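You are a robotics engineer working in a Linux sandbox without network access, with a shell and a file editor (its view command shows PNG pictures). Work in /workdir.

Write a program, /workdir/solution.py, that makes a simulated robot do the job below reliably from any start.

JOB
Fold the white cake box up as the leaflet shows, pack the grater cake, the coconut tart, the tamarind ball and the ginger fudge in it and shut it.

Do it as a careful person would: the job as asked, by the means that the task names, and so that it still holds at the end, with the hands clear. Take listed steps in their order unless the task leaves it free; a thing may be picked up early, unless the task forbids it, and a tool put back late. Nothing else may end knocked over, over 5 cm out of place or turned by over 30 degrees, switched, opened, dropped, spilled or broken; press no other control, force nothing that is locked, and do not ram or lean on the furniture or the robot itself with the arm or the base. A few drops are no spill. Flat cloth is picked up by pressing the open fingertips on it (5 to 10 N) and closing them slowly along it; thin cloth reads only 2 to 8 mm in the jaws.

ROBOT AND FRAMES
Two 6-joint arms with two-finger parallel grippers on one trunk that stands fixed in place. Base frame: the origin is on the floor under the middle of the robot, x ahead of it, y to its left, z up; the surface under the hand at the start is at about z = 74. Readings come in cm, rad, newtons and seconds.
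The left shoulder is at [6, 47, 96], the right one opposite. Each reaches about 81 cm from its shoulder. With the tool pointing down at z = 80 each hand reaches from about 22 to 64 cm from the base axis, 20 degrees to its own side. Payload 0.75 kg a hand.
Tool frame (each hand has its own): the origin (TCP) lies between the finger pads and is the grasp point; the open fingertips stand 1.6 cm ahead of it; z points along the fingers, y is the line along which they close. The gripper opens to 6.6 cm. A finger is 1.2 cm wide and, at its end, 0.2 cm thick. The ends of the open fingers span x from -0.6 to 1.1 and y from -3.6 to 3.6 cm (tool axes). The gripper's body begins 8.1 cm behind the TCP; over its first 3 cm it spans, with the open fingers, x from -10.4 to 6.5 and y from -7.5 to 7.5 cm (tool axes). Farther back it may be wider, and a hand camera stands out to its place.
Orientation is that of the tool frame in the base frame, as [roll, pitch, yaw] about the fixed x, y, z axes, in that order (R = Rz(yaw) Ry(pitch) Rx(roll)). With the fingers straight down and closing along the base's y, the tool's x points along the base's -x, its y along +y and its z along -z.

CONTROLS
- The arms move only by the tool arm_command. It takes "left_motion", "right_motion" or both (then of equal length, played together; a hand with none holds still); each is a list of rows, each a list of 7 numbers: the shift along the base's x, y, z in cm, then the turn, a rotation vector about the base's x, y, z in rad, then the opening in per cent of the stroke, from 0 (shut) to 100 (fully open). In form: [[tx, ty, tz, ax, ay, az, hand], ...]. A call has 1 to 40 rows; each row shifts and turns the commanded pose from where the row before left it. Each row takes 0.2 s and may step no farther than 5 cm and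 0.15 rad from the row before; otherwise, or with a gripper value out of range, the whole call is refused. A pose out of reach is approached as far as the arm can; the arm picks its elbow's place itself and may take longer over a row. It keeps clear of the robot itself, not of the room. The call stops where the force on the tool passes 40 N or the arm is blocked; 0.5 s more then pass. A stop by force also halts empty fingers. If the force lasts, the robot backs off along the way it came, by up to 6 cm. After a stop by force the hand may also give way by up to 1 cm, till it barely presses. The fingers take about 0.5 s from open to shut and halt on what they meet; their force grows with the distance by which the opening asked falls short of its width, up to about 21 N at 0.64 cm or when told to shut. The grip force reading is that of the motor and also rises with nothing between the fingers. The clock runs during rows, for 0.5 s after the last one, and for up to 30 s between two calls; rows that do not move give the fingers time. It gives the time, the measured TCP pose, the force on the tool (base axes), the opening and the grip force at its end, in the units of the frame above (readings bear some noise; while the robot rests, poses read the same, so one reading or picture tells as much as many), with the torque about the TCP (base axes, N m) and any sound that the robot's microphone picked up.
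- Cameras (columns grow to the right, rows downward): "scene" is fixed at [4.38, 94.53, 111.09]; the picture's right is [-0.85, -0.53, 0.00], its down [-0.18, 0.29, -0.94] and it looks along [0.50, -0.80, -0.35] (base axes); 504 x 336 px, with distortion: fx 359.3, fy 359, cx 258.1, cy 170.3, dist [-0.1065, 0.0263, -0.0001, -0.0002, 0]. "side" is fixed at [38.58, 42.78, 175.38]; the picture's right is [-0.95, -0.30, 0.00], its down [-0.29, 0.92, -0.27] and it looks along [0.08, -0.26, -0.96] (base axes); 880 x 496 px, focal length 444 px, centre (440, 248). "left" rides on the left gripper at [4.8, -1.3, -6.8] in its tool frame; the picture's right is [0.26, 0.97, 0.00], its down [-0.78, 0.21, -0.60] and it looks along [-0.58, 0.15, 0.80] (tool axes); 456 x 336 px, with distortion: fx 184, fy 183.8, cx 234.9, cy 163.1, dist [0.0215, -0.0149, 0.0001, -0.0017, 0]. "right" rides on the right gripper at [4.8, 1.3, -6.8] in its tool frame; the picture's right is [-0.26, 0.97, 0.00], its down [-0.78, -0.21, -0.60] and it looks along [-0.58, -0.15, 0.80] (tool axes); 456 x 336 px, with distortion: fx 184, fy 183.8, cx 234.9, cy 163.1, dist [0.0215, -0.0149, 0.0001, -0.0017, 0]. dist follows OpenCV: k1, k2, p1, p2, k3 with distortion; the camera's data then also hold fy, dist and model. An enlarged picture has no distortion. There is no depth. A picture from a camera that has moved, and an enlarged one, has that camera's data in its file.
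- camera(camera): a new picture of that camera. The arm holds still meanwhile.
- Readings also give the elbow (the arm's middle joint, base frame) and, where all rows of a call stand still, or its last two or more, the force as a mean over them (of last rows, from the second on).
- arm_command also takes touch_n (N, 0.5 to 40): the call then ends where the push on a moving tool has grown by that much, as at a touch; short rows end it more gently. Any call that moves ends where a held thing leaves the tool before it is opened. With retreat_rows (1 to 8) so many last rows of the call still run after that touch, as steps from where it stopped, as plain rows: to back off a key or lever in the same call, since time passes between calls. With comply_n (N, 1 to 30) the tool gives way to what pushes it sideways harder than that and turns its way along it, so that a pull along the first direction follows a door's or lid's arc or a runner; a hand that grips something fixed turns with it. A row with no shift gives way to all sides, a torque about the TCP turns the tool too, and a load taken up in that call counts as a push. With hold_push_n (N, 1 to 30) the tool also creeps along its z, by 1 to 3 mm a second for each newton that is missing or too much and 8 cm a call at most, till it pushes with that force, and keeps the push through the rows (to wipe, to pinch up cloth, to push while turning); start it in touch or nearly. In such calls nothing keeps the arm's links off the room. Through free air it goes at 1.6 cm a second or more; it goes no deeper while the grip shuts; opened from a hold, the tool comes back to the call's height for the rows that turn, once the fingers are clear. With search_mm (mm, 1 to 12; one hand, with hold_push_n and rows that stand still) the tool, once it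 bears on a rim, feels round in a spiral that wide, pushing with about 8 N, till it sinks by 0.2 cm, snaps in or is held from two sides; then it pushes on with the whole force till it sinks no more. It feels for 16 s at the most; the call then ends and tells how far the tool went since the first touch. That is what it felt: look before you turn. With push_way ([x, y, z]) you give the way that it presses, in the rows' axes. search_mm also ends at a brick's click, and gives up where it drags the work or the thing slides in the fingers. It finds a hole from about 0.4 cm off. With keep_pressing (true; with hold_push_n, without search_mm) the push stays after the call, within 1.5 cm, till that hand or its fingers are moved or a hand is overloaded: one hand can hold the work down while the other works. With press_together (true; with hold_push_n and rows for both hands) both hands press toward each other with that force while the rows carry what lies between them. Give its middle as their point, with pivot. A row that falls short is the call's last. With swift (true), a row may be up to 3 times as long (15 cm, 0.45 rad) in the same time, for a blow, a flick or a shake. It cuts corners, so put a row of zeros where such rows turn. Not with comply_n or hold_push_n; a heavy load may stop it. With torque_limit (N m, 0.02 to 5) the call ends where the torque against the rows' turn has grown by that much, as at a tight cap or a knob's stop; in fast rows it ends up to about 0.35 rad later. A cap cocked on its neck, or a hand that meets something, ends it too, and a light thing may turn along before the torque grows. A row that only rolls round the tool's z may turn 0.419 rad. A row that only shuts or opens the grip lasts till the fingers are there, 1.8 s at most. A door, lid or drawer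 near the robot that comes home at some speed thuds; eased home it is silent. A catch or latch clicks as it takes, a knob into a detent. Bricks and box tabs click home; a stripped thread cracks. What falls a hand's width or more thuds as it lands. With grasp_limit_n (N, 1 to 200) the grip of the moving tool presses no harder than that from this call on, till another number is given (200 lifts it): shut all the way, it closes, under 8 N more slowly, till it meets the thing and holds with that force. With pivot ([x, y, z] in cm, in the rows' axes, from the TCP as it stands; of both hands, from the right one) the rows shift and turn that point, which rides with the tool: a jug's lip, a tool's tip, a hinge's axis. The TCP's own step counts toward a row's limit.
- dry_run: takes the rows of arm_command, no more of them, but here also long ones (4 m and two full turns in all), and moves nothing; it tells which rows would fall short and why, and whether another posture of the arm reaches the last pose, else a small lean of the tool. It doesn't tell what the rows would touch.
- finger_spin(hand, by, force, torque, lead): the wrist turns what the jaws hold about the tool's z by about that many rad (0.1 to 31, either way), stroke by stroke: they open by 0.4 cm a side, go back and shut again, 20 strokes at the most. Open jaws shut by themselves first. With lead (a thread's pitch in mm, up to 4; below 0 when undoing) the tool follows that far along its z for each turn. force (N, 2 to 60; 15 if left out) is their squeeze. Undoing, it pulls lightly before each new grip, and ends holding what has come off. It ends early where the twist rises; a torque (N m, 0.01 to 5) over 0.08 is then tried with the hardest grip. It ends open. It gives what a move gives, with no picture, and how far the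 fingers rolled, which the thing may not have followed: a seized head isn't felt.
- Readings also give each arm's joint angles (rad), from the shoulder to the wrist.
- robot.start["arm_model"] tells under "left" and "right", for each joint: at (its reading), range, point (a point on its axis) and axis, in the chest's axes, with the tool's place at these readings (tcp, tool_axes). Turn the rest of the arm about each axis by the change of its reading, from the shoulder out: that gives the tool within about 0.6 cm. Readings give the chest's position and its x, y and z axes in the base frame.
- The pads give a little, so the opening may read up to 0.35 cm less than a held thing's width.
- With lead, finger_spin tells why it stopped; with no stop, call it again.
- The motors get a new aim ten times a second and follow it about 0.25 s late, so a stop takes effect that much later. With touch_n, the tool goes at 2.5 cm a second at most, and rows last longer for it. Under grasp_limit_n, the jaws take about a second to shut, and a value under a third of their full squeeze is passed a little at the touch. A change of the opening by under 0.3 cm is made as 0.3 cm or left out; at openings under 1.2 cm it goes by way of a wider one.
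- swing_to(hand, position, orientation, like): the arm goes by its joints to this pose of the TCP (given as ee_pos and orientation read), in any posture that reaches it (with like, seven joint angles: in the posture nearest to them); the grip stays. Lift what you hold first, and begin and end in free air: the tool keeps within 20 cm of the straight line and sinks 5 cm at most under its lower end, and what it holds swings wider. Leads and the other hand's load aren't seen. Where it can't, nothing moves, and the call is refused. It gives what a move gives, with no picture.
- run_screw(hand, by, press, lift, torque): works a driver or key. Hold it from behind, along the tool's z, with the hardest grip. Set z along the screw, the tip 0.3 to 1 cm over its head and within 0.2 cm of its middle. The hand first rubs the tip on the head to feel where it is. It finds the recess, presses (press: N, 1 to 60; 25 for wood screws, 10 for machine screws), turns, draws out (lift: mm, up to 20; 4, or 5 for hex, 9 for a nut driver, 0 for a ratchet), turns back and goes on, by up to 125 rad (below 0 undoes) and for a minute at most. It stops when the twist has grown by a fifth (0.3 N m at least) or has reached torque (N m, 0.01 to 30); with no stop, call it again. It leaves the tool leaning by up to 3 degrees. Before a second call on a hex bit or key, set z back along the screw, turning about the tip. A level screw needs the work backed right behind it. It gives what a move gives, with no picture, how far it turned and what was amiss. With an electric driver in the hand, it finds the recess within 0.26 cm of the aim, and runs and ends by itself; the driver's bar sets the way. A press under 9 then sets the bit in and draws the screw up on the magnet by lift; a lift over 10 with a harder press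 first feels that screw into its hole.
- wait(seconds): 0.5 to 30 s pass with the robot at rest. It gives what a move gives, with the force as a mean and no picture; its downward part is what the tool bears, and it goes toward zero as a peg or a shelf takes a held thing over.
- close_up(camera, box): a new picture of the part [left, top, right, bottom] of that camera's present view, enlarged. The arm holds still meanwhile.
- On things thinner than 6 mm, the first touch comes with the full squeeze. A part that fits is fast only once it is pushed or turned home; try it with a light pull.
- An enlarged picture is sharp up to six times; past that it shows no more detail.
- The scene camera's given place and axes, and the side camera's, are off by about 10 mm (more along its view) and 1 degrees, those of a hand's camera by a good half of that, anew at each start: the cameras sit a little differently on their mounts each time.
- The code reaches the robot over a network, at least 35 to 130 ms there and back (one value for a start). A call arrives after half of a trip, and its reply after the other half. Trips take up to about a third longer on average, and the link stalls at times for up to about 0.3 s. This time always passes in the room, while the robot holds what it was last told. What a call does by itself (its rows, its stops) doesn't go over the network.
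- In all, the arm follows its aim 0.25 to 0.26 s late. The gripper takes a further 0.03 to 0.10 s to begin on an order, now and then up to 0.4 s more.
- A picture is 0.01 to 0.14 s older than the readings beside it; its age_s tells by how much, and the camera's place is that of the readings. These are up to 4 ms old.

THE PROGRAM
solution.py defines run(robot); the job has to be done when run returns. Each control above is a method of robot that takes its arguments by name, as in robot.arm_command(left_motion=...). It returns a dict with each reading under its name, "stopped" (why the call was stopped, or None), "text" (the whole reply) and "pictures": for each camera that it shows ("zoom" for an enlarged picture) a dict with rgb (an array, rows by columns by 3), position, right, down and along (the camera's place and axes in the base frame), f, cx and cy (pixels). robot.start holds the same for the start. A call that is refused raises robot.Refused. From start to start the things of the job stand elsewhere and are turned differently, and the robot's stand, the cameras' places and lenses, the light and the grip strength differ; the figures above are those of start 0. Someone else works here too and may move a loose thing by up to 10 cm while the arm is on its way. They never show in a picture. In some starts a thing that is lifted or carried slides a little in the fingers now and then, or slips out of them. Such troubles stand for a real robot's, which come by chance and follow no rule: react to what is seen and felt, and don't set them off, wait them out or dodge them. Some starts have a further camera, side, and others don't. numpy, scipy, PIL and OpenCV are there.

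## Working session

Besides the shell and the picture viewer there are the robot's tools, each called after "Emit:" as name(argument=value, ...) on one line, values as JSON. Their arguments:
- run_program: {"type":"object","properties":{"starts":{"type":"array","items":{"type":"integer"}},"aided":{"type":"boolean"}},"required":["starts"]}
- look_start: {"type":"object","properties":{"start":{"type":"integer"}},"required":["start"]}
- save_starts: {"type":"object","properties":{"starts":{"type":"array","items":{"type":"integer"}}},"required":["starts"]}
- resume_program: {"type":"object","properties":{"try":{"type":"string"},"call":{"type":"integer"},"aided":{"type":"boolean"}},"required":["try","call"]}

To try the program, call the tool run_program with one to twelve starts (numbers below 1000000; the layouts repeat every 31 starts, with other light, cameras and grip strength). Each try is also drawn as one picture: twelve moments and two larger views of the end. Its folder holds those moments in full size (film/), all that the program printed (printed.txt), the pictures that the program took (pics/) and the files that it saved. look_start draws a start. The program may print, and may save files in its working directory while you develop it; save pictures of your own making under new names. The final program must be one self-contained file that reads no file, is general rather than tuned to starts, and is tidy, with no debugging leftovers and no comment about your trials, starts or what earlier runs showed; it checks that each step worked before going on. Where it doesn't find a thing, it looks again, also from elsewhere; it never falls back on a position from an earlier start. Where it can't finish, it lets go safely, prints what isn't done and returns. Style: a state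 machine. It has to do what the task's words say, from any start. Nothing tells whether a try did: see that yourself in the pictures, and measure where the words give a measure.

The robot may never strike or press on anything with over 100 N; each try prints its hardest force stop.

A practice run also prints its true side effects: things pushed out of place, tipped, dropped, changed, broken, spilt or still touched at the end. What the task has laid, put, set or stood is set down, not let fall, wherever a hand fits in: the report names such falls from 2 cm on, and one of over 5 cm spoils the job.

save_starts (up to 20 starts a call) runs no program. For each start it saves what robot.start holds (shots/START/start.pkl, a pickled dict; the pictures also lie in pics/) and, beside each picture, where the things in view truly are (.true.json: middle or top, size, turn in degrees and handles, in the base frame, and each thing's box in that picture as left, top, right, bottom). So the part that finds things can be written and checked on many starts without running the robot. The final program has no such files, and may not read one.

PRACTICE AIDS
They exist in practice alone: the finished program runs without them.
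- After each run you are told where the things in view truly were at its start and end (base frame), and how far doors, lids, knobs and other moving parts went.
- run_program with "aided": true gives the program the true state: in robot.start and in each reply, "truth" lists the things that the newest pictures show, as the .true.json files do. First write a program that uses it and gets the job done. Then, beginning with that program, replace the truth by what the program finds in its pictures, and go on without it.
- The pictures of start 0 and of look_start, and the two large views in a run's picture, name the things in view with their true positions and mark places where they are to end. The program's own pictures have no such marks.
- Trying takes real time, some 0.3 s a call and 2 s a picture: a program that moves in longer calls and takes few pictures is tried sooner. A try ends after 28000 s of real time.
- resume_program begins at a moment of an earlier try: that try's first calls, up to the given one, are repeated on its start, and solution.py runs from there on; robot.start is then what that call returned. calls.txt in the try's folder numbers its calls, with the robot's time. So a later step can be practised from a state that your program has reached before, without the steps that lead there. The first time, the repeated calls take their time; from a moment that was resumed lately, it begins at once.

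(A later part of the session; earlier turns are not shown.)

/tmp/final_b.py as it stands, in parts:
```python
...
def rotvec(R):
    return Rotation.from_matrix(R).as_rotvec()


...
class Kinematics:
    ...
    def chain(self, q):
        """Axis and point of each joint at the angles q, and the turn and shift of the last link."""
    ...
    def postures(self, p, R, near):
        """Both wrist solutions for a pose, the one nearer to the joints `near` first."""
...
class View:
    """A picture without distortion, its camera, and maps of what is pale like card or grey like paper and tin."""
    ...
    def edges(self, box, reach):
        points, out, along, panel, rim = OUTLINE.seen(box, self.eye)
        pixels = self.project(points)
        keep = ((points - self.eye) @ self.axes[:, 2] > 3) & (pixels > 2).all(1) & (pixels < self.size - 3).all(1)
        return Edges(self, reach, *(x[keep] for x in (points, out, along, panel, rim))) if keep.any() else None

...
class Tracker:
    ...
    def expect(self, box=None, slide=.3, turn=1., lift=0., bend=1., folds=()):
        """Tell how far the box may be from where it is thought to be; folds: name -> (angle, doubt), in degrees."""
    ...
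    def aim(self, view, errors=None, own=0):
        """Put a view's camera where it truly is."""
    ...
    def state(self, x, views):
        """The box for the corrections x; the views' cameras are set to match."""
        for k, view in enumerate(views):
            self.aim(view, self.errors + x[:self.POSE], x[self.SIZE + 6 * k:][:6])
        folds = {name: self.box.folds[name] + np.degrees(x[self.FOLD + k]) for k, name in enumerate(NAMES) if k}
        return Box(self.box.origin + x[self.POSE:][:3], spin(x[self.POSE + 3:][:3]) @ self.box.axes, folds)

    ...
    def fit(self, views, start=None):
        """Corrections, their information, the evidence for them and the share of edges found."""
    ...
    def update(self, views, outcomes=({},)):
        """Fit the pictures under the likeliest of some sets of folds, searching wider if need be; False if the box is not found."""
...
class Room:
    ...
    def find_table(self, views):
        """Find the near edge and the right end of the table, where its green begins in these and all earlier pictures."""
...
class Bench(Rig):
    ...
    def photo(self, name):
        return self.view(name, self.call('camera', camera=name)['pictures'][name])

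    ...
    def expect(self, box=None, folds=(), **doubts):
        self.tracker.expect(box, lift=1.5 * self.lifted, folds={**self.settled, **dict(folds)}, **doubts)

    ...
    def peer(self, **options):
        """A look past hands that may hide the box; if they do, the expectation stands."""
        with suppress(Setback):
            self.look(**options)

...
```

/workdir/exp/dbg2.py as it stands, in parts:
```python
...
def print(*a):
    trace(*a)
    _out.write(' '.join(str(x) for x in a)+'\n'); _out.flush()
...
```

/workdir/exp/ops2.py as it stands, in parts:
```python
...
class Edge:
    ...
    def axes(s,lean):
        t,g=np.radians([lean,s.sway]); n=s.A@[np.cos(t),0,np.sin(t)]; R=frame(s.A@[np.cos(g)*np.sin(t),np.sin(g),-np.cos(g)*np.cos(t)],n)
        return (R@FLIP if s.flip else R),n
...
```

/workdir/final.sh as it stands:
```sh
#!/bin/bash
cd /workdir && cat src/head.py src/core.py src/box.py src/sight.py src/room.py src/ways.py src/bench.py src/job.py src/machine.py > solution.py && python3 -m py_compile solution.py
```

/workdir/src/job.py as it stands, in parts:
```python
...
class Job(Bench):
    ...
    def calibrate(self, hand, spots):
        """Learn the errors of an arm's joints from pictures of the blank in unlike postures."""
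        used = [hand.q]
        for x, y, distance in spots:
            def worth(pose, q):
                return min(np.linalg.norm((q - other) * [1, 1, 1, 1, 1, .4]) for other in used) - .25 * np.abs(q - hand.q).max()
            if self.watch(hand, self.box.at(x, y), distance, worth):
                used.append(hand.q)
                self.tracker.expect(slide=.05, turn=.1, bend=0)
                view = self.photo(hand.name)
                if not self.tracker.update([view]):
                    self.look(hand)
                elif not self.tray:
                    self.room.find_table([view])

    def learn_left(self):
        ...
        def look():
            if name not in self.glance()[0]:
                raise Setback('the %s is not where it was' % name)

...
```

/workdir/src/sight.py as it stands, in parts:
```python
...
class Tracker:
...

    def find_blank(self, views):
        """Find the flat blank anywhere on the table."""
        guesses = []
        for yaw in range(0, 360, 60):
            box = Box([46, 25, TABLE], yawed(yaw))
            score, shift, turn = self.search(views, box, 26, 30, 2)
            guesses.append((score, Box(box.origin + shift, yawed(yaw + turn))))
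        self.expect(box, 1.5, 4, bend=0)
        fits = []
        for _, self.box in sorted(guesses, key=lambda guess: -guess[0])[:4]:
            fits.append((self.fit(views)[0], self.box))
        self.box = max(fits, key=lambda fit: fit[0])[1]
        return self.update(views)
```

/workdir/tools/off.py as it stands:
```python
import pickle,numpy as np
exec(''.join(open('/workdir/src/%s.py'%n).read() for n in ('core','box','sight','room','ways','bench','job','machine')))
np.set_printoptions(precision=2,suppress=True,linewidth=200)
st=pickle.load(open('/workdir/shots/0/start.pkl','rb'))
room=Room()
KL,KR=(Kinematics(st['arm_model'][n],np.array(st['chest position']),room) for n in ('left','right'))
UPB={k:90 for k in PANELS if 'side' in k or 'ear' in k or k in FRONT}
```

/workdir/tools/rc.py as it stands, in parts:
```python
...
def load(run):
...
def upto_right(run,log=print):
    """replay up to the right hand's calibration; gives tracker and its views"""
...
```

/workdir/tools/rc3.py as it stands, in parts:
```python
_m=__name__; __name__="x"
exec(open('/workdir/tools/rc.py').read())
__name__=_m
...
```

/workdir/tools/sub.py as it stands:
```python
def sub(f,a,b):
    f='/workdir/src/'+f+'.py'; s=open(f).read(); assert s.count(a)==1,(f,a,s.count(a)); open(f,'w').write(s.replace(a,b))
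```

View /workdir/view/b.png

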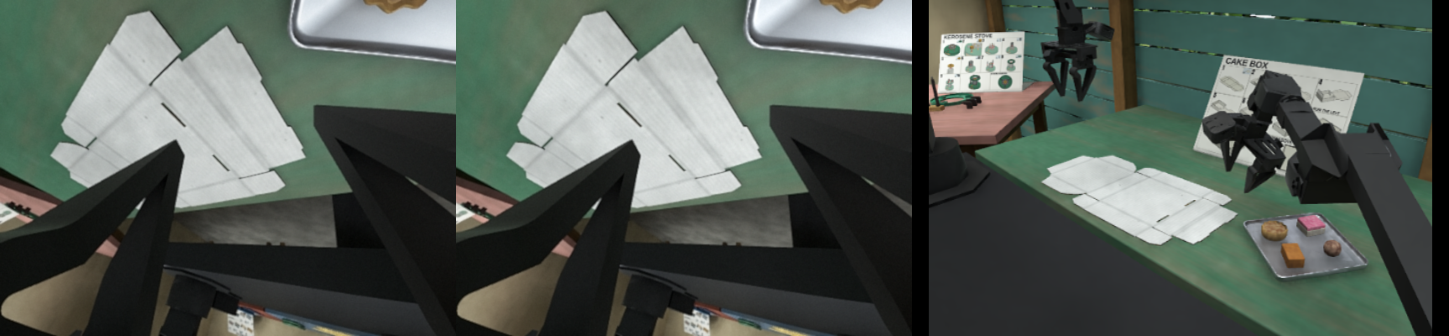

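```bash
cd /workdir && cat > tools/rc2.py <<'E'
__name__='x'
exec(open('/workdir/tools/rc.py').read())
t,rights=upto_right(glob.glob('/workdir/runs/215_start1024*')[0],lambda *a:0)
ims=[]
for e in rights:
    u=copy.deepcopy(t); u.expect(slide=.01,turn=.01,bend=0); v=u.aim(View(e[2],e[3],e[4])); ax,eye=v.given
    u.update([v]); v.slack=(1,.04); u.expect(slide=.01,turn=.01,bend=0); s,sh,x,H=u.fit([v]); b=u.state(x,[v])
    d=rotvec(v.axes@ax.T); A=np.array([a for a,p in KR.chain(e[4])[0]])
    print(e[0],e[4],'%.2f'%sh,'shift',v.eye-eye,'turn',np.degrees(d),'about pitch axis %.1f'%np.degrees(d@A[1]),'in camera',np.degrees(ax.T@d), b.origin)
    im=np.ascontiguousarray(np.uint8(np.clip(np.exp(v.colour)*200,0,255))[...,::-1]); g=v.edges(b,2)
    for p in g.pixels: cv2.circle(im,tuple(p.round().astype(int)),1,(0,0,255),-1)
    ims.append(im)
cv2.imwrite('/workdir/view/b.png',np.hstack(ims[:3]))
E
python3 tools/rc2.py
```

```text
67 [ 0.77  0.27  2.02  1.06  0.45 -0.83] 0.88 shift [0.67 0.22 0.23] turn [ 2.17  5.11 -2.35] about pitch axis 2.1 in camera [ 1.33 -1.23  5.75] [43.2  22.17 74.  ]
70 [ 0.81  1.14  0.33  0.2   1.34 -2.07] 0.93 shift [-0.79 -1.38 -2.61] turn [-2.68  7.53 -2.11] about pitch axis 7.1 in camera [-3.9   1.89  7.04] [43.18 22.14 74.  ]
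72 [ 1.12  0.65  1.13 -0.39  0.66 -2.26] 0.94 shift [ 0.98 -0.89 -1.17] turn [-0.37  4.99 -3.82] about pitch axis 2.5 in camera [-3.01 -1.09  5.42] [43.28 22.31 74.  ]
78 [ 0.66  0.88  1.    0.66  1.25 -0.29] 0.94 shift [ 0.62 -0.52  0.24] turn [-0.12  4.71 -1.69] about pitch axis 3.8 in camera [ 2.48 -0.53  4.32] [43.24 22.21 74.  ]
80 [ 1.27  1.    0.57 -0.41  1.38  0.51] 0.88 shift [ 1.42 -1.16 -0.11] turn [-0.81  2.65 -4.14] about pitch axis 1.6 in camera [ 3.35 -2.93  2.25] [43.33 22.38 74.  ]
```

View /workdir/view/b.png

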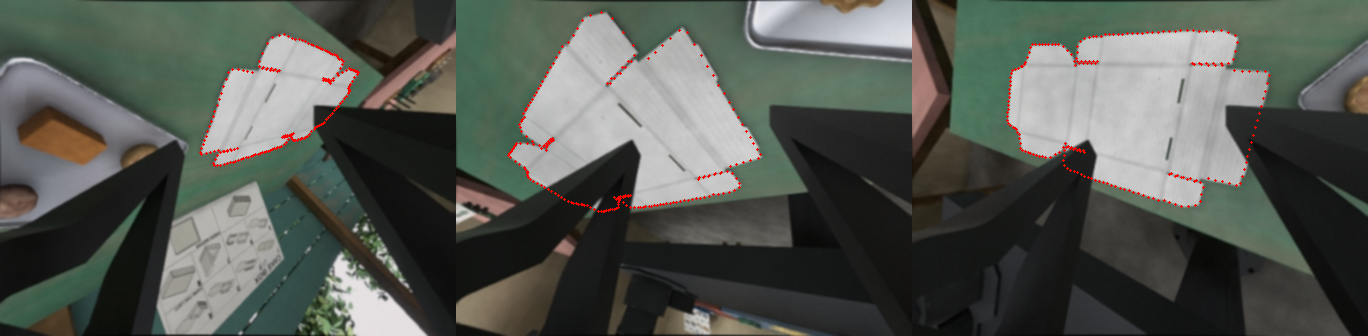

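```bash
cd /workdir && cat > /tmp/ed.py <<'E'
exec(open('/workdir/tools/sub.py').read())
sub('job','''        """Learn the errors of an arm's joints from pictures of the blank in unlike postures."""
        used = [hand.q]
''','''        """Learn the errors of an arm's joints from pictures of the blank in unlike postures, less one if they disagree."""
        tracker, used, views, agreed = self.tracker, [hand.q], [], True
        known = tracker.box, tracker.errors, tracker.P.copy()
''')
sub('job','''                self.tracker.expect(slide=.05, turn=.1, bend=0)
                view = self.photo(hand.name)
                if not self.tracker.update([view]):
                    self.look(hand)
                elif not self.tray:
                    self.room.find_table([view])
''','''                views.append(self.photo(hand.name))
                if tracker.learn(views[-1:]) < .7:
                    agreed = False
                    self.peer()
                elif not self.tray:
                    self.room.find_table(views[-1:])
        if not agreed and len(views) > 2:
            tracker.learn(max(combinations(views, len(views) - 1), key=partial(tracker.learn, known=known)), known)
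''')
sub('sight','''    def find_blank(self, views):
''','''    def learn(self, views, known=None):
        """Fit pictures of the resting blank one by one, from now or from an earlier estimate on; gives their least share."""
        if known:
            self.box, self.errors, self.P = *known[:2], known[2].copy()
        least = 1
        for view in views:
            self.expect(slide=.05, turn=.1, bend=0)
            self.update([view])
            least = min(least, self.share)
        return least

    def find_blank(self, views):
''')
E
cp -r src /tmp/src_b; python3 /tmp/ed.py && cat > tools/rc2.py <<'E'
__name__='x'
exec(open('/workdir/tools/rc.py').read())
import time
t,rights=upto_right(glob.glob('/workdir/runs/215_start1024*')[0],lambda *a:0)
views=[t.aim(View(e[2],e[3],e[4])) for e in rights]; known=t.box,t.errors,t.P.copy()
print([round(t.learn([v]),2) for v in views],np.degrees(t.errors[30:]),t.box.origin)
t0=time.process_time()
print([round(t.learn(c,known),2) for c in combinations(views,4)],time.process_time()-t0)
print(t.learn(max(combinations(views,4),key=partial(t.learn,known=known)),known),np.degrees(t.errors[30:]),np.degrees(t.arms['right'].errors),t.box.origin)
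E
python3 tools/rc2.py
python3 - <<'E'
import pickle,glob,base64,zlib,numpy as np
s=pickle.load(open(glob.glob('/workdir/runs/216*/states.pkl')[0],'rb')); st=pickle.loads(zlib.decompress(base64.b64decode(s[79]))); print('216:',np.degrees(st['errors'][30:]).round(2))
E
```

```text
[np.float64(0.88), np.float64(0.93), np.float64(0.38), np.float64(0.94), np.float64(0.55)] [-1.76  1.22 -0.12  2.2   3.63  1.13] [40.8  23.04 74.  ]
[np.float64(0.38), np.float64(0.38), np.float64(0.55), np.float64(0.88), np.float64(0.42)] 1.145700551
0.883248730964467 [-1.15 -0.16 -0.14  2.24  3.61  2.41] [-1.15 -0.16 -0.14  2.24  3.61  2.41] [43.15 22.22 74.  ]
216: [-1.08 -0.33  0.    2.28  3.58  2.43]
```

```bash
cd /workdir && ./final.sh && cp solution.py /tmp/final_c.py && diff /tmp/final_b.py solution.py | wc -l && python3 -m pyflakes solution.py 2>&1 | head -5
```

```text
35
python3.13: No module named pyflakes
```

Emit:
run_program(starts=[2016,2017,2018,2019,2021,2027,2032,2033,2039,2041,2043,2045])

```text
start 2016: the program ran to its end; ended at 1021 s after 667 calls; force stops 0; side effects: none; picture: runs/218_start2016/film.png
truly, at the start (base frame, cm): white cake box middle [51.3, 27.0, 74.1], turned 15.0 degrees; grater cake middle [50.0, -5.6, 75.5], turned 148.0 degrees; white cake box inside top [51.2, 27.2, 74.3], turned 15.0 degrees; coconut tart middle [43.5, -0.9, 75.4], turned 144.0 degrees; tamarind ball middle [45.1, -12.4, 75.7], turned 144.0 degrees; ginger fudge middle [38.6, -7.7, 75.4], turned -136.0 degrees; cooling tray middle [44.3, -6.7, 74.6], turned 144.0 degrees; white cake box left side middle [41.0, 24.3, 74.1], turned to 0.0 degrees (shut 90.0, open 0.0); white cake box left back ear middle [38.2, 35.0, 74.1], turned to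 0.0 degrees (shut 90.0, open 0.0); white cake box back wall middle [48.4, 37.8, 74.1], turned to -0.0 degrees (shut 90.0, open 0.0); white cake box left front ear middle [44.0, 13.4, 74.1], turned to -0.0 degrees (shut 90.0, open 0.0); white cake box front wall middle [54.2, 16.3, 74.1], turned to -0.0 degrees (shut 90.0, open 0.0); white cake box left lid wing middle [36.3, 45.8, 74.1], turned to 0.0 degrees (shut 90.0, open 0.0); white cake box wall top middle [54.9, 13.6, 74.1], turned to -0.0 degrees (shut 90.0, open 0.0); white cake box lid middle [45.6, 48.0, 74.1], turned to 0.0 degrees (shut 90.0, open 0.0); white cake box right side middle [61.5, 29.8, 74.1], turned to 0.0 degrees (shut 90.0, open 0.0)
truly, at the end (base frame, cm): white cake box middle [41.5, 18.8, 74.1], turned -12.0 degrees; white cake box inside top [41.5, 18.9, 74.3], turned -12.0 degrees; white cake box left back ear middle [37.8, 28.0, 76.6], turned to 89.4 degrees (shut 90.0, open 0.0); white cake box back wall middle [43.2, 27.4, 76.6], turned to 87.6 degrees (shut 90.0, open 0.0); cooling tray middle [44.7, -5.7, 74.6], turned 144.0 degrees; white cake box left lid wing middle [34.4, 20.7, 76.8], turned to 102.0 degrees (shut 90.0, open 0.0); white cake box left side middle [33.5, 20.4, 76.6], turned to 89.6 degrees (shut 90.0, open 0.0); white cake box lid middle [41.6, 19.5, 78.7], turned to 94.7 degrees (shut 90.0, open 0.0); white cake box right lid wing middle [48.7, 17.8, 76.8], turned to 102.1 degrees (shut 90.0, open 0.0); white cake box wall top middle [39.8, 10.6, 79.1], turned to 87.6 degrees (shut 90.0, open 0.0); white cake box right side middle [49.5, 17.1, 76.6], turned to 89.8 degrees (shut 90.0, open 0.0); white cake box lid flap middle [40.0, 11.4, 76.4], turned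 to 85.0 degrees (shut 90.0, open 0.0); white cake box inner wall middle [39.9, 11.0, 76.7], turned to 91.5 degrees (shut 90.0, open 0.0); white cake box front wall middle [39.7, 10.3, 76.6], turned to 89.4 degrees (shut 90.0, open 0.0)
truly, parts that move: white cake box left side turns from 90 (shut) to 0 (open) degrees: 0 at the start, 0 to 158.5 on the way, 89.6 at the end; white cake box left back ear turns from 90 (shut) to 0 (open) degrees: 0 at the start, -64.5 to 157.4 on the way, 89.4 at the end; white cake box back wall turns from 90 (shut) to 0 (open) degrees: -0 at the start, -2.7 to 90.5 on the way, 87.6 at the end; white cake box left front ear turns from 90 (shut) to 0 (open) degrees: -0 at the start, -64.1 to 157.9 on the way, 89.6 at the end; white cake box front wall turns from 90 (shut) to 0 (open) degrees: -0 at the start, -5.2 to 90.9 on the way, 89.4 at the end; white cake box left lid wing turns from 90 (shut) to 0 (open) degrees: 0 at the start, 0 to 172 on the way, 102 at the end; white cake box wall top turns from 90 (shut) to 0 (open) degrees: -0 at the start, -7 to 97.5 on the way, 87.6 at the end; white cake box lid turns from 90 (shut) to 0 (open) degrees: 0 at the start, -1.7 to 94.7 on the way, 94.7 at the end
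The box is folded, packed and shut.

start 2017: the program ran to its end; ended at 1020 s after 680 calls; force stops 0; side effects: none; picture: runs/218_start2017/film.png
truly, at the start (base frame, cm): white cake box middle [37.5, 20.8, 74.1], turned -33.0 degrees; grater cake middle [46.3, -12.5, 75.5], turned 18.0 degrees; white cake box inside top [37.6, 21.0, 74.3], turned -33.0 degrees; coconut tart middle [54.0, -10.5, 75.4], turned 14.0 degrees; tamarind ball middle [44.2, -4.4, 75.7], turned 14.0 degrees; ginger fudge middle [51.9, -2.4, 75.4], turned 94.0 degrees; pump piston middle [50.0, -80.0, 81.9], turned -90.0 degrees; new valve middle [35.0, -72.0, 75.0], turned -90.0 degrees; white cake box back wall middle [43.5, 30.2, 74.1], turned to -0.0 degrees (shut 90.0, open 0.0); white cake box left back ear middle [34.6, 35.9, 74.1], turned to 0.0 degrees (shut 90.0, open 0.0); white cake box left side middle [28.6, 26.6, 74.1], turned to 0.0 degrees (shut 90.0, open 0.0); white cake box right back ear middle [52.4, 24.4, 74.1], turned to 0.0 degrees (shut 90.0, open 0.0); white cake box right side middle [46.5, 15.1, 74.1], turned to 0.0 degrees (shut 90.0, open 0.0); cracked valve middle [27.0, -63.0, 75.0], turned -90.0 degrees; white cake box lid middle [49.2, 39.1, 74.1], turned to 0.0 degrees (shut 90.0, open 0.0); white cake box front wall middle [31.5, 11.5, 74.1], turned to -0.0 degrees (shut 90.0, open 0.0)
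truly, at the end (base frame, cm): white cake box middle [36.0, 13.3, 74.1], turned -13.0 degrees; white cake box inside top [36.0, 13.5, 74.3], turned -13.0 degrees; white cake box left back ear middle [32.7, 22.7, 76.6], turned to 89.4 degrees (shut 90.0, open 0.0); white cake box back wall middle [38.0, 21.8, 76.6], turned to 87.6 degrees (shut 90.0, open 0.0); cooling tray middle [48.7, -7.5, 74.6], turned 14.0 degrees; white cake box lid middle [36.2, 14.0, 78.7], turned to 94.7 degrees (shut 90.0, open 0.0); white cake box wall top middle [34.1, 5.2, 79.1], turned to 81.2 degrees (shut 90.0, open 0.0); white cake box left lid wing middle [29.0, 15.4, 76.8], turned to 102.2 degrees (shut 90.0, open 0.0); white cake box left side middle [28.1, 15.2, 76.6], turned to 89.6 degrees (shut 90.0, open 0.0); white cake box front wall middle [34.0, 4.9, 76.6], turned to 89.5 degrees (shut 90.0, open 0.0); white cake box inner wall middle [34.2, 5.5, 76.7], turned to 97.9 degrees (shut 90.0, open 0.0); white cake box lid flap middle [34.3, 6.0, 76.4], turned to 85.1 degrees (shut 90.0, open 0.0); white cake box left front ear middle [29.0, 6.4, 76.6], turned to 89.6 degrees (shut 90.0, open 0.0); white cake box right lid wing middle [43.2, 12.0, 76.8], turned to 102.2 degrees (shut 90.0, open 0.0); white cake box right side middle [44.0, 11.4, 76.6], turned to 89.6 degrees (shut 90.0, open 0.0); leaflet middle [73.5, 33.6, 87.3], turned -101.0 degrees
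truly, parts that move: white cake box back wall turns from 90 (shut) to 0 (open) degrees: -0 at the start, -2.7 to 90.5 on the way, 87.6 at the end; white cake box left back ear turns from 90 (shut) to 0 (open) degrees: 0 at the start, -43.1 to 156.7 on the way, 89.4 at the end; white cake box left side turns from 90 (shut) to 0 (open) degrees: 0 at the start, 0 to 152.1 on the way, 89.6 at the end; white cake box right back ear turns from 90 (shut) to 0 (open) degrees: 0 at the start, -27.9 to 161.3 on the way, 89.4 at the end; white cake box right side turns from 90 (shut) to 0 (open) degrees: 0 at the start, 0 to 148.2 on the way, 89.6 at the end; white cake box lid turns from 90 (shut) to 0 (open) degrees: 0 at the start, 0 to 94.7 on the way, 94.7 at the end; white cake box front wall turns from 90 (shut) to 0 (open) degrees: -0 at the start, -1.4 to 91.1 on the way, 89.5 at the end; white cake box left lid wing turns from 90 (shut) to 0 (open) degrees: 0 at the start, 0 to 172 on the way, 102.2 at the end
The box is folded, packed and shut.

start 2018: the program ran to its end; ended at 1093 s after 710 calls; force stops 0; side effects: none; picture: runs/218_start2018/film.png
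truly, at the start (base frame, cm): white cake box middle [51.9, 30.7, 74.1], turned -27.0 degrees; grater cake middle [50.8, 1.3, 75.5], turned -138.0 degrees; white cake box inside top [52.0, 30.8, 74.3], turned -27.0 degrees; coconut tart middle [44.5, -3.6, 75.4], turned -142.0 degrees; tamarind ball middle [56.0, -5.3, 75.7], turned -142.0 degrees; ginger fudge middle [49.7, -10.2, 75.4], turned -62.0 degrees; cooling tray middle [50.2, -4.5, 74.6], turned -142.0 degrees; white cake box left front ear middle [37.4, 25.5, 74.1], turned to -0.0 degrees (shut 90.0, open 0.0); white cake box wall top middle [45.6, 18.3, 74.1], turned to -0.0 degrees (shut 90.0, open 0.0); white cake box front wall middle [46.8, 20.8, 74.1], turned to -0.0 degrees (shut 90.0, open 0.0); white cake box inner wall middle [44.3, 15.8, 74.1], turned to 0.0 degrees (shut 90.0, open 0.0); white cake box left side middle [42.5, 35.5, 74.1], turned to 0.0 degrees (shut 90.0, open 0.0); white cake box right front ear middle [56.2, 15.8, 74.1], turned to -0.0 degrees (shut 90.0, open 0.0); white cake box left back ear middle [47.6, 45.3, 74.1], turned to 0.0 degrees (shut 90.0, open 0.0); white cake box right side middle [61.4, 25.8, 74.1], turned to 0.0 degrees (shut 90.0, open 0.0); white cake box back wall middle [57.0, 40.5, 74.1], turned to -0.0 degrees (shut 90.0, open 0.0)
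truly, at the end (base frame, cm): white cake box middle [40.0, 18.0, 74.1], turned -12.0 degrees; white cake box inside top [40.0, 18.1, 74.3], turned -12.0 degrees; white cake box left back ear middle [36.5, 27.3, 76.6], turned to 89.4 degrees (shut 90.0, open 0.0); white cake box back wall middle [41.9, 26.5, 76.6], turned to 87.6 degrees (shut 90.0, open 0.0); white cake box left lid wing middle [32.9, 20.0, 76.8], turned to 101.9 degrees (shut 90.0, open 0.0); white cake box lid middle [40.1, 18.7, 78.7], turned to 94.7 degrees (shut 90.0, open 0.0); white cake box left side middle [32.0, 19.7, 76.6], turned to 89.6 degrees (shut 90.0, open 0.0); cooling tray middle [50.3, -4.3, 74.6], turned -142.0 degrees; white cake box right lid wing middle [47.2, 16.9, 76.8], turned to 101.8 degrees (shut 90.0, open 0.0); white cake box right side middle [48.0, 16.2, 76.6], turned to 89.8 degrees (shut 90.0, open 0.0); white cake box wall top middle [38.2, 9.8, 79.1], turned to 86.5 degrees (shut 90.0, open 0.0); white cake box left front ear middle [33.1, 10.9, 76.6], turned to 89.6 degrees (shut 90.0, open 0.0); white cake box lid flap middle [38.4, 10.6, 76.4], turned to 85.0 degrees (shut 90.0, open 0.0); white cake box inner wall middle [38.3, 10.2, 76.7], turned to 92.6 degrees (shut 90.0, open 0.0); white cake box front wall middle [38.1, 9.5, 76.6], turned to 89.4 degrees (shut 90.0, open 0.0); cracked valve middle [37.0, -53.0, 75.0], turned -90.0 degrees
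truly, parts that move: white cake box left front ear turns from 90 (shut) to 0 (open) degrees: -0 at the start, -37.4 to 160.1 on the way, 89.6 at the end; white cake box wall top turns from 90 (shut) to 0 (open) degrees: -0 at the start, -5.5 to 97.4 on the way, 86.5 at the end; white cake box front wall turns from 90 (shut) to 0 (open) degrees: -0 at the start, -4.1 to 91 on the way, 89.4 at the end; white cake box inner wall turns from 90 (shut) to 0 (open) degrees: 0 at the start, -13.3 to 109 on the way, 92.6 at the end; white cake box left side turns from 90 (shut) to 0 (open) degrees: 0 at the start, 0 to 150.6 on the way, 89.6 at the end; white cake box right front ear turns from 90 (shut) to 0 (open) degrees: -0 at the start, -30.2 to 158.6 on the way, 89.6 at the end; white cake box left back ear turns from 90 (shut) to 0 (open) degrees: 0 at the start, -37.9 to 156.5 on the way, 89.4 at the end; white cake box right side turns from 90 (shut) to 0 (open) degrees: 0 at the start, 0 to 149 on the way, 89.8 at the end
The box is folded, packed and shut.

start 2019: the program ran to its end; ended at 985 s after 647 calls; force stops 0; side effects: none; picture: runs/218_start2019/film.png
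truly, at the start (base frame, cm): white cake box middle [47.5, 29.6, 74.1], turned -20.0 degrees; grater cake middle [51.9, -15.6, 75.5], turned -52.0 degrees; white cake box inside top [47.5, 29.8, 74.3], turned -20.0 degrees; coconut tart middle [56.4, -22.2, 75.4], turned -56.0 degrees; tamarind ball middle [58.9, -10.9, 75.7], turned -56.0 degrees; ginger fudge middle [63.4, -17.5, 75.4], turned 24.0 degrees; new valve middle [45.0, -72.0, 75.0], turned -90.0 degrees; cracked valve middle [37.0, -63.0, 75.0], turned -90.0 degrees; pump piston middle [60.0, -80.0, 81.9], turned -90.0 degrees; white cake box left front ear middle [33.7, 22.7, 74.1], turned to -0.0 degrees (shut 90.0, open 0.0); white cake box front wall middle [43.6, 19.1, 74.1], turned to -0.0 degrees (shut 90.0, open 0.0); white cake box wall top middle [42.7, 16.5, 74.1], turned to -0.0 degrees (shut 90.0, open 0.0); pump head plate middle [38.0, -97.0, 74.6], turned -90.0 degrees; white cake box inner wall middle [41.7, 14.0, 74.1], turned to 0.0 degrees (shut 90.0, open 0.0); white cake box left side middle [37.5, 33.3, 74.1], turned to 0.0 degrees (shut 90.0, open 0.0); white cake box right front ear middle [53.6, 15.4, 74.1], turned to -0.0 degrees (shut 90.0, open 0.0)
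truly, at the end (base frame, cm): white cake box middle [41.6, 9.5, 74.1], turned -12.0 degrees; grater cake middle [44.9, 10.2, 75.4], turned -12.0 degrees; white cake box inside top [41.6, 9.7, 74.3], turned -12.0 degrees; coconut tart middle [37.8, 6.4, 75.3], turned -27.0 degrees; tamarind ball middle [44.4, 6.0, 75.6], turned -28.0 degrees; ginger fudge middle [39.3, 12.7, 75.3], turned 78.0 degrees; white cake box wall top middle [39.8, 1.4, 79.1], turned to 80.4 degrees (shut 90.0, open 0.0); white cake box front wall middle [39.7, 1.1, 76.6], turned to 89.5 degrees (shut 90.0, open 0.0); white cake box inner wall middle [39.9, 1.8, 76.7], turned to 98.7 degrees (shut 90.0, open 0.0); white cake box right front ear middle [44.9, 0.3, 76.6], turned to 89.6 degrees (shut 90.0, open 0.0); white cake box left back ear middle [38.1, 18.9, 76.6], turned to 89.4 degrees (shut 90.0, open 0.0); white cake box left front ear middle [34.7, 2.5, 76.6], turned to 89.6 degrees (shut 90.0, open 0.0); white cake box lid flap middle [40.0, 2.2, 76.4], turned to 85.1 degrees (shut 90.0, open 0.0); white cake box back wall middle [43.5, 18.1, 76.6], turned to 87.6 degrees (shut 90.0, open 0.0); cooling tray middle [57.7, -16.6, 74.6], turned -56.0 degrees; white cake box right back ear middle [48.7, 16.5, 76.6], turned to 89.4 degrees (shut 90.0, open 0.0)
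truly, parts that move: white cake box left front ear turns from 90 (shut) to 0 (open) degrees: -0 at the start, -68.2 to 157.3 on the way, 89.6 at the end; white cake box front wall turns from 90 (shut) to 0 (open) degrees: -0 at the start, -3.6 to 90.7 on the way, 89.5 at the end; white cake box wall top turns from 90 (shut) to 0 (open) degrees: -0 at the start, -6.2 to 93.2 on the way, 80.4 at the end; white cake box inner wall turns from 90 (shut) to 0 (open) degrees: 0 at the start, -12.6 to 109.4 on the way, 98.7 at the end; white cake box left side turns from 90 (shut) to 0 (open) degrees: 0 at the start, 0 to 159.6 on the way, 89.9 at the end; white cake box right front ear turns from 90 (shut) to 0 (open) degrees: -0 at the start, -29.6 to 159.4 on the way, 89.6 at the end; white cake box right side turns from 90 (shut) to 0 (open) degrees: 0 at the start, 0 to 148.8 on the way, 89.6 at the end; white cake box left back ear turns from 90 (shut) to 0 (open) degrees: 0 at the start, -68.5 to 156.6 on the way, 89.4 at the end
The box is folded, packed and shut.

start 2021: the program ran to its end; ended at 1008 s after 661 calls; force stops 0; side effects: none; picture: runs/218_start2021/film.png
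truly, at the start (base frame, cm): white cake box middle [40.2, 28.1, 74.1], turned 16.0 degrees; grater cake middle [50.7, -15.4, 75.5], turned 70.0 degrees; white cake box inside top [40.1, 28.2, 74.3], turned 16.0 degrees; coconut tart middle [54.0, -8.0, 75.4], turned 66.0 degrees; tamarind ball middle [43.1, -11.9, 75.7], turned 66.0 degrees; ginger fudge middle [46.3, -4.6, 75.4], turned 146.0 degrees; white cake box left front ear middle [33.1, 14.3, 74.1], turned to -0.0 degrees (shut 90.0, open 0.0); white cake box left side middle [30.0, 25.1, 74.1], turned to -0.0 degrees (shut 90.0, open 0.0); cooling tray middle [48.5, -10.0, 74.6], turned 66.0 degrees; white cake box front wall middle [43.3, 17.4, 74.1], turned to -0.0 degrees (shut 90.0, open 0.0); white cake box wall top middle [44.0, 14.7, 74.1], turned to -0.0 degrees (shut 90.0, open 0.0); white cake box inner wall middle [44.8, 12.1, 74.1], turned to -0.0 degrees (shut 90.0, open 0.0); white cake box left back ear middle [26.9, 35.8, 74.1], turned to 0.0 degrees (shut 90.0, open 0.0); white cake box right front ear middle [53.5, 20.2, 74.1], turned to -0.0 degrees (shut 90.0, open 0.0); white cake box right side middle [50.4, 31.0, 74.1], turned to -0.0 degrees (shut 90.0, open 0.0); white cake box back wall middle [37.1, 38.8, 74.1], turned to -0.0 degrees (shut 90.0, open 0.0)
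truly, at the end (base frame, cm): white cake box middle [39.3, 13.4, 74.1], turned -13.0 degrees; white cake box inside top [39.3, 13.5, 74.3], turned -13.0 degrees; white cake box left back ear middle [35.9, 22.7, 76.6], turned to 89.4 degrees (shut 90.0, open 0.0); cooling tray middle [47.6, -9.9, 74.6], turned 67.0 degrees; white cake box back wall middle [41.3, 21.9, 76.6], turned to 87.6 degrees (shut 90.0, open 0.0); white cake box left lid wing middle [32.3, 15.5, 76.8], turned to 102.1 degrees (shut 90.0, open 0.0); white cake box wall top middle [37.4, 5.2, 79.1], turned to 86.5 degrees (shut 90.0, open 0.0); white cake box lid middle [39.5, 14.0, 78.7], turned to 94.7 degrees (shut 90.0, open 0.0); white cake box left side middle [31.3, 15.2, 76.6], turned to 89.7 degrees (shut 90.0, open 0.0); white cake box front wall middle [37.3, 4.9, 76.6], turned to 89.4 degrees (shut 90.0, open 0.0); white cake box inner wall middle [37.5, 5.6, 76.7], turned to 92.6 degrees (shut 90.0, open 0.0); white cake box lid flap middle [37.6, 6.0, 76.4], turned to 85.0 degrees (shut 90.0, open 0.0); white cake box right lid wing middle [46.5, 12.1, 76.8], turned to 102.0 degrees (shut 90.0, open 0.0); white cake box right side middle [47.2, 11.5, 76.6], turned to 89.6 degrees (shut 90.0, open 0.0)
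truly, parts that move: white cake box left front ear turns from 90 (shut) to 0 (open) degrees: -0 at the start, -52.2 to 157.3 on the way, 89.6 at the end; white cake box left side turns from 90 (shut) to 0 (open) degrees: -0 at the start, -0 to 154.8 on the way, 89.7 at the end; white cake box front wall turns from 90 (shut) to 0 (open) degrees: -0 at the start, -4.8 to 90.8 on the way, 89.4 at the end; white cake box wall top turns from 90 (shut) to 0 (open) degrees: -0 at the start, -4.2 to 97.4 on the way, 86.5 at the end; white cake box inner wall turns from 90 (shut) to 0 (open) degrees: -0 at the start, -12.8 to 108.1 on the way, 92.6 at the end; white cake box left back ear turns from 90 (shut) to 0 (open) degrees: 0 at the start, -52.6 to 155.7 on the way, 89.4 at the end; white cake box right front ear turns from 90 (shut) to 0 (open) degrees: -0 at the start, -20.4 to 157.5 on the way, 89.6 at the end; white cake box right side turns from 90 (shut) to 0 (open) degrees: -0 at the start, -0 to 145.3 on the way, 89.6 at the end
The box is folded, packed and shut.

start 2027: the program ran to its end; ended at 1067 s after 685 calls; force stops 0; side effects: none; picture: runs/218_start2027/film.png
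truly, at the start (base frame, cm): white cake box middle [50.4, 23.8, 74.1], turned -4.0 degrees; grater cake middle [51.1, -2.7, 75.5], turned -165.0 degrees; white cake box inside top [50.4, 24.0, 74.3], turned -4.0 degrees; coconut tart middle [43.3, -4.3, 75.4], turned -169.0 degrees; tamarind ball middle [52.8, -10.9, 75.7], turned -169.0 degrees; ginger fudge middle [45.0, -12.5, 75.4], turned -89.0 degrees; cooling tray middle [48.1, -7.6, 74.6], turned -169.0 degrees; white cake box left front ear middle [39.1, 13.2, 74.1], turned to -0.0 degrees (shut 90.0, open 0.0); white cake box left side middle [39.8, 24.5, 74.1], turned to 0.0 degrees (shut 90.0, open 0.0); white cake box front wall middle [49.7, 12.7, 74.1], turned to -0.0 degrees (shut 90.0, open 0.0); white cake box wall top middle [49.5, 9.9, 74.1], turned to -0.0 degrees (shut 90.0, open 0.0); white cake box inner wall middle [49.3, 7.2, 74.1], turned to 0.0 degrees (shut 90.0, open 0.0); white cake box left back ear middle [40.5, 35.5, 74.1], turned to 0.0 degrees (shut 90.0, open 0.0); white cake box back wall middle [51.1, 34.9, 74.1], turned to -0.0 degrees (shut 90.0, open 0.0); white cake box right front ear middle [60.2, 11.9, 74.1], turned to -0.0 degrees (shut 90.0, open 0.0); white cake box right side middle [61.0, 23.1, 74.1], turned to 0.0 degrees (shut 90.0, open 0.0)
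truly, at the end (base frame, cm): white cake box middle [40.9, 15.8, 74.1], turned -13.0 degrees; white cake box inside top [40.9, 15.9, 74.3], turned -13.0 degrees; white cake box left back ear middle [37.5, 25.1, 76.6], turned to 89.4 degrees (shut 90.0, open 0.0); white cake box back wall middle [42.9, 24.3, 76.6], turned to 87.6 degrees (shut 90.0, open 0.0); cooling tray middle [48.5, -6.7, 74.6], turned -169.0 degrees; white cake box left lid wing middle [33.9, 17.9, 76.8], turned to 101.9 degrees (shut 90.0, open 0.0); white cake box left side middle [33.0, 17.6, 76.6], turned to 89.8 degrees (shut 90.0, open 0.0); white cake box lid middle [41.1, 16.5, 78.7], turned to 94.7 degrees (shut 90.0, open 0.0); white cake box wall top middle [39.0, 7.6, 79.1], turned to 88.5 degrees (shut 90.0, open 0.0); white cake box front wall middle [39.0, 7.3, 76.6], turned to 89.4 degrees (shut 90.0, open 0.0); white cake box inner wall middle [39.1, 8.0, 76.7], turned to 90.6 degrees (shut 90.0, open 0.0); white cake box lid flap middle [39.2, 8.5, 76.4], turned to 85.0 degrees (shut 90.0, open 0.0); white cake box right lid wing middle [48.1, 14.6, 76.8], turned to 101.9 degrees (shut 90.0, open 0.0); white cake box right side middle [48.8, 14.0, 76.6], turned to 90.0 degrees (shut 90.0, open 0.0)
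truly, parts that move: white cake box left front ear turns from 90 (shut) to 0 (open) degrees: -0 at the start, -48.7 to 157.5 on the way, 89.6 at the end; white cake box left side turns from 90 (shut) to 0 (open) degrees: 0 at the start, 0 to 153.8 on the way, 89.8 at the end; white cake box front wall turns from 90 (shut) to 0 (open) degrees: -0 at the start, -3 to 91 on the way, 89.4 at the end; white cake box wall top turns from 90 (shut) to 0 (open) degrees: -0 at the start, -6.1 to 97.2 on the way, 88.5 at the end; white cake box inner wall turns from 90 (shut) to 0 (open) degrees: 0 at the start, -12.3 to 108.6 on the way, 90.6 at the end; white cake box left back ear turns from 90 (shut) to 0 (open) degrees: 0 at the start, -49.2 to 155.8 on the way, 89.4 at the end; white cake box back wall turns from 90 (shut) to 0 (open) degrees: -0 at the start, -2.7 to 90.5 on the way, 87.6 at the end; white cake box right front ear turns from 90 (shut) to 0 (open) degrees: -0 at the start, -46.8 to 157.8 on the way, 89.6 at the end
The box is folded, packed and shut.

start 2032: the program ran to its end; ended at 1032 s after 679 calls; force stops 0; side effects: none; picture: runs/218_start2032/film.png
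truly, at the start (base frame, cm): white cake box middle [39.9, 36.6, 74.1], turned -8.0 degrees; grater cake middle [58.3, 1.3, 75.5], turned 156.0 degrees; white cake box inside top [39.9, 36.8, 74.3], turned -8.0 degrees; coconut tart middle [51.2, 5.1, 75.4], turned 152.0 degrees; tamarind ball middle [54.3, -6.1, 75.7], turned 152.0 degrees; ginger fudge middle [47.3, -2.3, 75.4], turned -128.0 degrees; new valve middle [35.0, -72.0, 75.0], turned -90.0 degrees; cracked valve middle [27.0, -63.0, 75.0], turned -90.0 degrees; pump piston middle [50.0, -80.0, 81.9], turned -90.0 degrees; white cake box left side middle [29.4, 38.1, 74.1], turned to 0.0 degrees (shut 90.0, open 0.0); white cake box front wall middle [38.4, 25.6, 74.1], turned to -0.0 degrees (shut 90.0, open 0.0); white cake box left front ear middle [27.9, 26.9, 74.1], turned to -0.0 degrees (shut 90.0, open 0.0); white cake box wall top middle [38.0, 22.9, 74.1], turned to -0.0 degrees (shut 90.0, open 0.0); white cake box inner wall middle [37.6, 20.1, 74.1], turned to 0.0 degrees (shut 90.0, open 0.0); white cake box back wall middle [41.4, 47.7, 74.1], turned to -0.0 degrees (shut 90.0, open 0.0); white cake box right side middle [50.4, 35.2, 74.1], turned to 0.0 degrees (shut 90.0, open 0.0)
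truly, at the end (base frame, cm): white cake box middle [35.7, 13.3, 74.1], turned -11.0 degrees; white cake box inside top [35.7, 13.4, 74.3], turned -11.0 degrees; white cake box back wall middle [37.4, 21.9, 76.6], turned to 87.6 degrees (shut 90.0, open 0.0); white cake box wall top middle [34.1, 5.1, 79.1], turned to 89.0 degrees (shut 90.0, open 0.0); white cake box front wall middle [34.0, 4.7, 76.6], turned to 89.4 degrees (shut 90.0, open 0.0); white cake box lid middle [35.8, 14.0, 78.7], turned to 94.7 degrees (shut 90.0, open 0.0); white cake box inner wall middle [34.1, 5.4, 76.6], turned to 90.2 degrees (shut 90.0, open 0.0); white cake box left lid wing middle [28.6, 15.1, 76.8], turned to 102.1 degrees (shut 90.0, open 0.0); white cake box lid flap middle [34.2, 5.9, 76.4], turned to 85.0 degrees (shut 90.0, open 0.0); white cake box left side middle [27.7, 14.8, 76.6], turned to 89.7 degrees (shut 90.0, open 0.0); cooling tray middle [53.4, 0.4, 74.6], turned 150.0 degrees; white cake box right lid wing middle [43.0, 12.3, 76.8], turned to 101.3 degrees (shut 90.0, open 0.0); white cake box right side middle [43.7, 11.7, 76.6], turned to 89.7 degrees (shut 90.0, open 0.0); leaflet middle [69.5, 40.8, 87.3], turned -98.0 degrees
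truly, parts that move: white cake box left side turns from 90 (shut) to 0 (open) degrees: 0 at the start, 0 to 149.2 on the way, 89.7 at the end; white cake box front wall turns from 90 (shut) to 0 (open) degrees: -0 at the start, -2.2 to 90.9 on the way, 89.4 at the end; white cake box left front ear turns from 90 (shut) to 0 (open) degrees: -0 at the start, -31.5 to 157.5 on the way, 89.6 at the end; white cake box wall top turns from 90 (shut) to 0 (open) degrees: -0 at the start, -6.6 to 97.4 on the way, 89 at the end; white cake box inner wall turns from 90 (shut) to 0 (open) degrees: 0 at the start, -13 to 106.8 on the way, 90.2 at the end; white cake box back wall turns from 90 (shut) to 0 (open) degrees: -0 at the start, -2.8 to 90.5 on the way, 87.6 at the end; white cake box right side turns from 90 (shut) to 0 (open) degrees: 0 at the start, 0 to 148.3 on the way, 89.7 at the end; white cake box left back ear turns from 90 (shut) to 0 (open) degrees: 0 at the start, -32.1 to 157.6 on the way, 89.4 at the end
The box is folded, packed and shut.

start 2033: the program ran to its end; ended at 1032 s after 705 calls; force stops 0; side effects: none; picture: runs/218_start2033/film.png
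truly, at the start (base frame, cm): white cake box middle [52.9, 35.3, 74.1], turned -8.0 degrees; grater cake middle [52.9, 2.2, 75.5], turned -160.0 degrees; white cake box inside top [53.0, 35.5, 74.3], turned -8.0 degrees; coconut tart middle [45.2, 0.1, 75.4], turned -164.0 degrees; tamarind ball middle [55.2, -5.9, 75.7], turned -164.0 degrees; ginger fudge middle [47.5, -8.0, 75.4], turned -84.0 degrees; white cake box left front ear middle [40.9, 25.7, 74.1], turned to -0.0 degrees (shut 90.0, open 0.0); white cake box left side middle [42.4, 36.8, 74.1], turned to 0.0 degrees (shut 90.0, open 0.0); white cake box front wall middle [51.4, 24.3, 74.1], turned to -0.0 degrees (shut 90.0, open 0.0); white cake box wall top middle [51.0, 21.5, 74.1], turned to -0.0 degrees (shut 90.0, open 0.0); white cake box inner wall middle [50.6, 18.8, 74.1], turned to 0.0 degrees (shut 90.0, open 0.0); cooling tray middle [50.2, -2.9, 74.6], turned -164.0 degrees; white cake box left back ear middle [44.0, 47.8, 74.1], turned to 0.0 degrees (shut 90.0, open 0.0); white cake box right front ear middle [61.8, 22.7, 74.1], turned to -0.0 degrees (shut 90.0, open 0.0); white cake box back wall middle [54.5, 46.3, 74.1], turned to -0.0 degrees (shut 90.0, open 0.0); white cake box right side middle [63.5, 33.8, 74.1], turned to 0.0 degrees (shut 90.0, open 0.0)
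truly, at the end (base frame, cm): white cake box middle [45.9, 19.3, 74.1], turned -11.0 degrees; white cake box inside top [45.9, 19.5, 74.3], turned -11.0 degrees; white cake box left back ear middle [42.1, 28.5, 76.6], turned to 89.6 degrees (shut 90.0, open 0.0); white cake box left lid wing middle [38.8, 21.1, 76.8], turned to 102.2 degrees (shut 90.0, open 0.0); white cake box back wall middle [47.5, 27.9, 76.6], turned to 87.6 degrees (shut 90.0, open 0.0); white cake box left side middle [37.8, 20.8, 76.6], turned to 89.6 degrees (shut 90.0, open 0.0); white cake box lid middle [46.0, 20.0, 78.7], turned to 94.7 degrees (shut 90.0, open 0.0); cooling tray middle [50.1, -2.8, 74.6], turned -164.0 degrees; white cake box wall top middle [44.3, 11.1, 79.1], turned to 85.0 degrees (shut 90.0, open 0.0); white cake box right lid wing middle [53.1, 18.4, 76.8], turned to 102.3 degrees (shut 90.0, open 0.0); white cake box lid flap middle [44.5, 11.9, 76.4], turned to 85.0 degrees (shut 90.0, open 0.0); white cake box inner wall middle [44.4, 11.5, 76.7], turned to 94.1 degrees (shut 90.0, open 0.0); white cake box right side middle [53.9, 17.8, 76.6], turned to 89.7 degrees (shut 90.0, open 0.0); white cake box front wall middle [44.3, 10.8, 76.6], turned to 89.4 degrees (shut 90.0, open 0.0); cracked valve middle [42.0, -53.0, 75.0], turned -90.0 degrees
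truly, parts that move: white cake box left front ear turns from 90 (shut) to 0 (open) degrees: -0 at the start, -27.8 to 156.1 on the way, 89.6 at the end; white cake box left side turns from 90 (shut) to 0 (open) degrees: 0 at the start, 0 to 148.3 on the way, 89.6 at the end; white cake box front wall turns from 90 (shut) to 0 (open) degrees: -0 at the start, -4.2 to 90.7 on the way, 89.4 at the end; white cake box wall top turns from 90 (shut) to 0 (open) degrees: -0 at the start, -6.4 to 97.1 on the way, 85 at the end; white cake box inner wall turns from 90 (shut) to 0 (open) degrees: 0 at the start, -9.8 to 108.1 on the way, 94.1 at the end; white cake box left back ear turns from 90 (shut) to 0 (open) degrees: 0 at the start, -28.1 to 157.3 on the way, 89.6 at the end; white cake box right front ear turns from 90 (shut) to 0 (open) degrees: -0 at the start, -27.8 to 160 on the way, 89.6 at the end; white cake box back wall turns from 90 (shut) to 0 (open) degrees: -0 at the start, -2.7 to 90.5 on the way, 87.6 at the end
The box is folded, packed and shut.

start 2039: the program ran to its end; ended at 1018 s after 695 calls; force stops 0; side effects: none; picture: runs/218_start2039/film.png
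truly, at the start (base frame, cm): white cake box middle [40.3, 26.7, 74.1], turned -22.0 degrees; grater cake middle [46.6, -5.3, 75.5], turned -45.0 degrees; white cake box inside top [40.4, 26.9, 74.3], turned -22.0 degrees; coconut tart middle [51.8, -11.3, 75.4], turned -49.0 degrees; tamarind ball middle [52.9, 0.2, 75.7], turned -49.0 degrees; ginger fudge middle [58.2, -5.8, 75.4], turned 31.0 degrees; white cake box back wall middle [44.5, 37.0, 74.1], turned to -0.0 degrees (shut 90.0, open 0.0); white cake box left back ear middle [34.7, 41.0, 74.1], turned to 0.0 degrees (shut 90.0, open 0.0); white cake box left side middle [30.5, 30.7, 74.1], turned to 0.0 degrees (shut 90.0, open 0.0); white cake box right back ear middle [54.3, 33.0, 74.1], turned to 0.0 degrees (shut 90.0, open 0.0); white cake box right side middle [50.2, 22.7, 74.1], turned to 0.0 degrees (shut 90.0, open 0.0); white cake box lid middle [48.5, 46.8, 74.1], turned to 0.0 degrees (shut 90.0, open 0.0); white cake box front wall middle [36.1, 16.4, 74.1], turned to -0.0 degrees (shut 90.0, open 0.0); white cake box left lid wing middle [39.8, 50.8, 74.1], turned to 0.0 degrees (shut 90.0, open 0.0); white cake box right lid wing middle [57.5, 43.5, 74.1], turned to 0.0 degrees (shut 90.0, open 0.0); white cake box wall top middle [35.1, 13.8, 74.1], turned to -0.0 degrees (shut 90.0, open 0.0)
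truly, at the end (base frame, cm): white cake box inside top [35.7, 12.4, 74.3], turned -12.0 degrees; white cake box back wall middle [37.5, 20.8, 76.6], turned to 87.6 degrees (shut 90.0, open 0.0); white cake box wall top middle [33.9, 4.1, 79.1], turned to 85.2 degrees (shut 90.0, open 0.0); white cake box front wall middle [33.8, 3.8, 76.6], turned to 89.4 degrees (shut 90.0, open 0.0); cooling tray middle [52.3, -6.2, 74.6], turned -49.0 degrees; white cake box inner wall middle [34.0, 4.4, 76.7], turned to 93.9 degrees (shut 90.0, open 0.0); white cake box lid middle [35.8, 12.9, 78.7], turned to 94.7 degrees (shut 90.0, open 0.0); white cake box lid flap middle [34.1, 4.9, 76.4], turned to 85.0 degrees (shut 90.0, open 0.0); white cake box left lid wing middle [28.6, 14.3, 76.8], turned to 99.5 degrees (shut 90.0, open 0.0); white cake box left side middle [27.7, 14.0, 76.6], turned to 89.6 degrees (shut 90.0, open 0.0); white cake box right lid wing middle [42.9, 11.1, 76.8], turned to 101.9 degrees (shut 90.0, open 0.0); white cake box right side middle [43.7, 10.5, 76.6], turned to 89.6 degrees (shut 90.0, open 0.0); leaflet middle [71.6, 38.7, 87.3], turned -104.0 degrees
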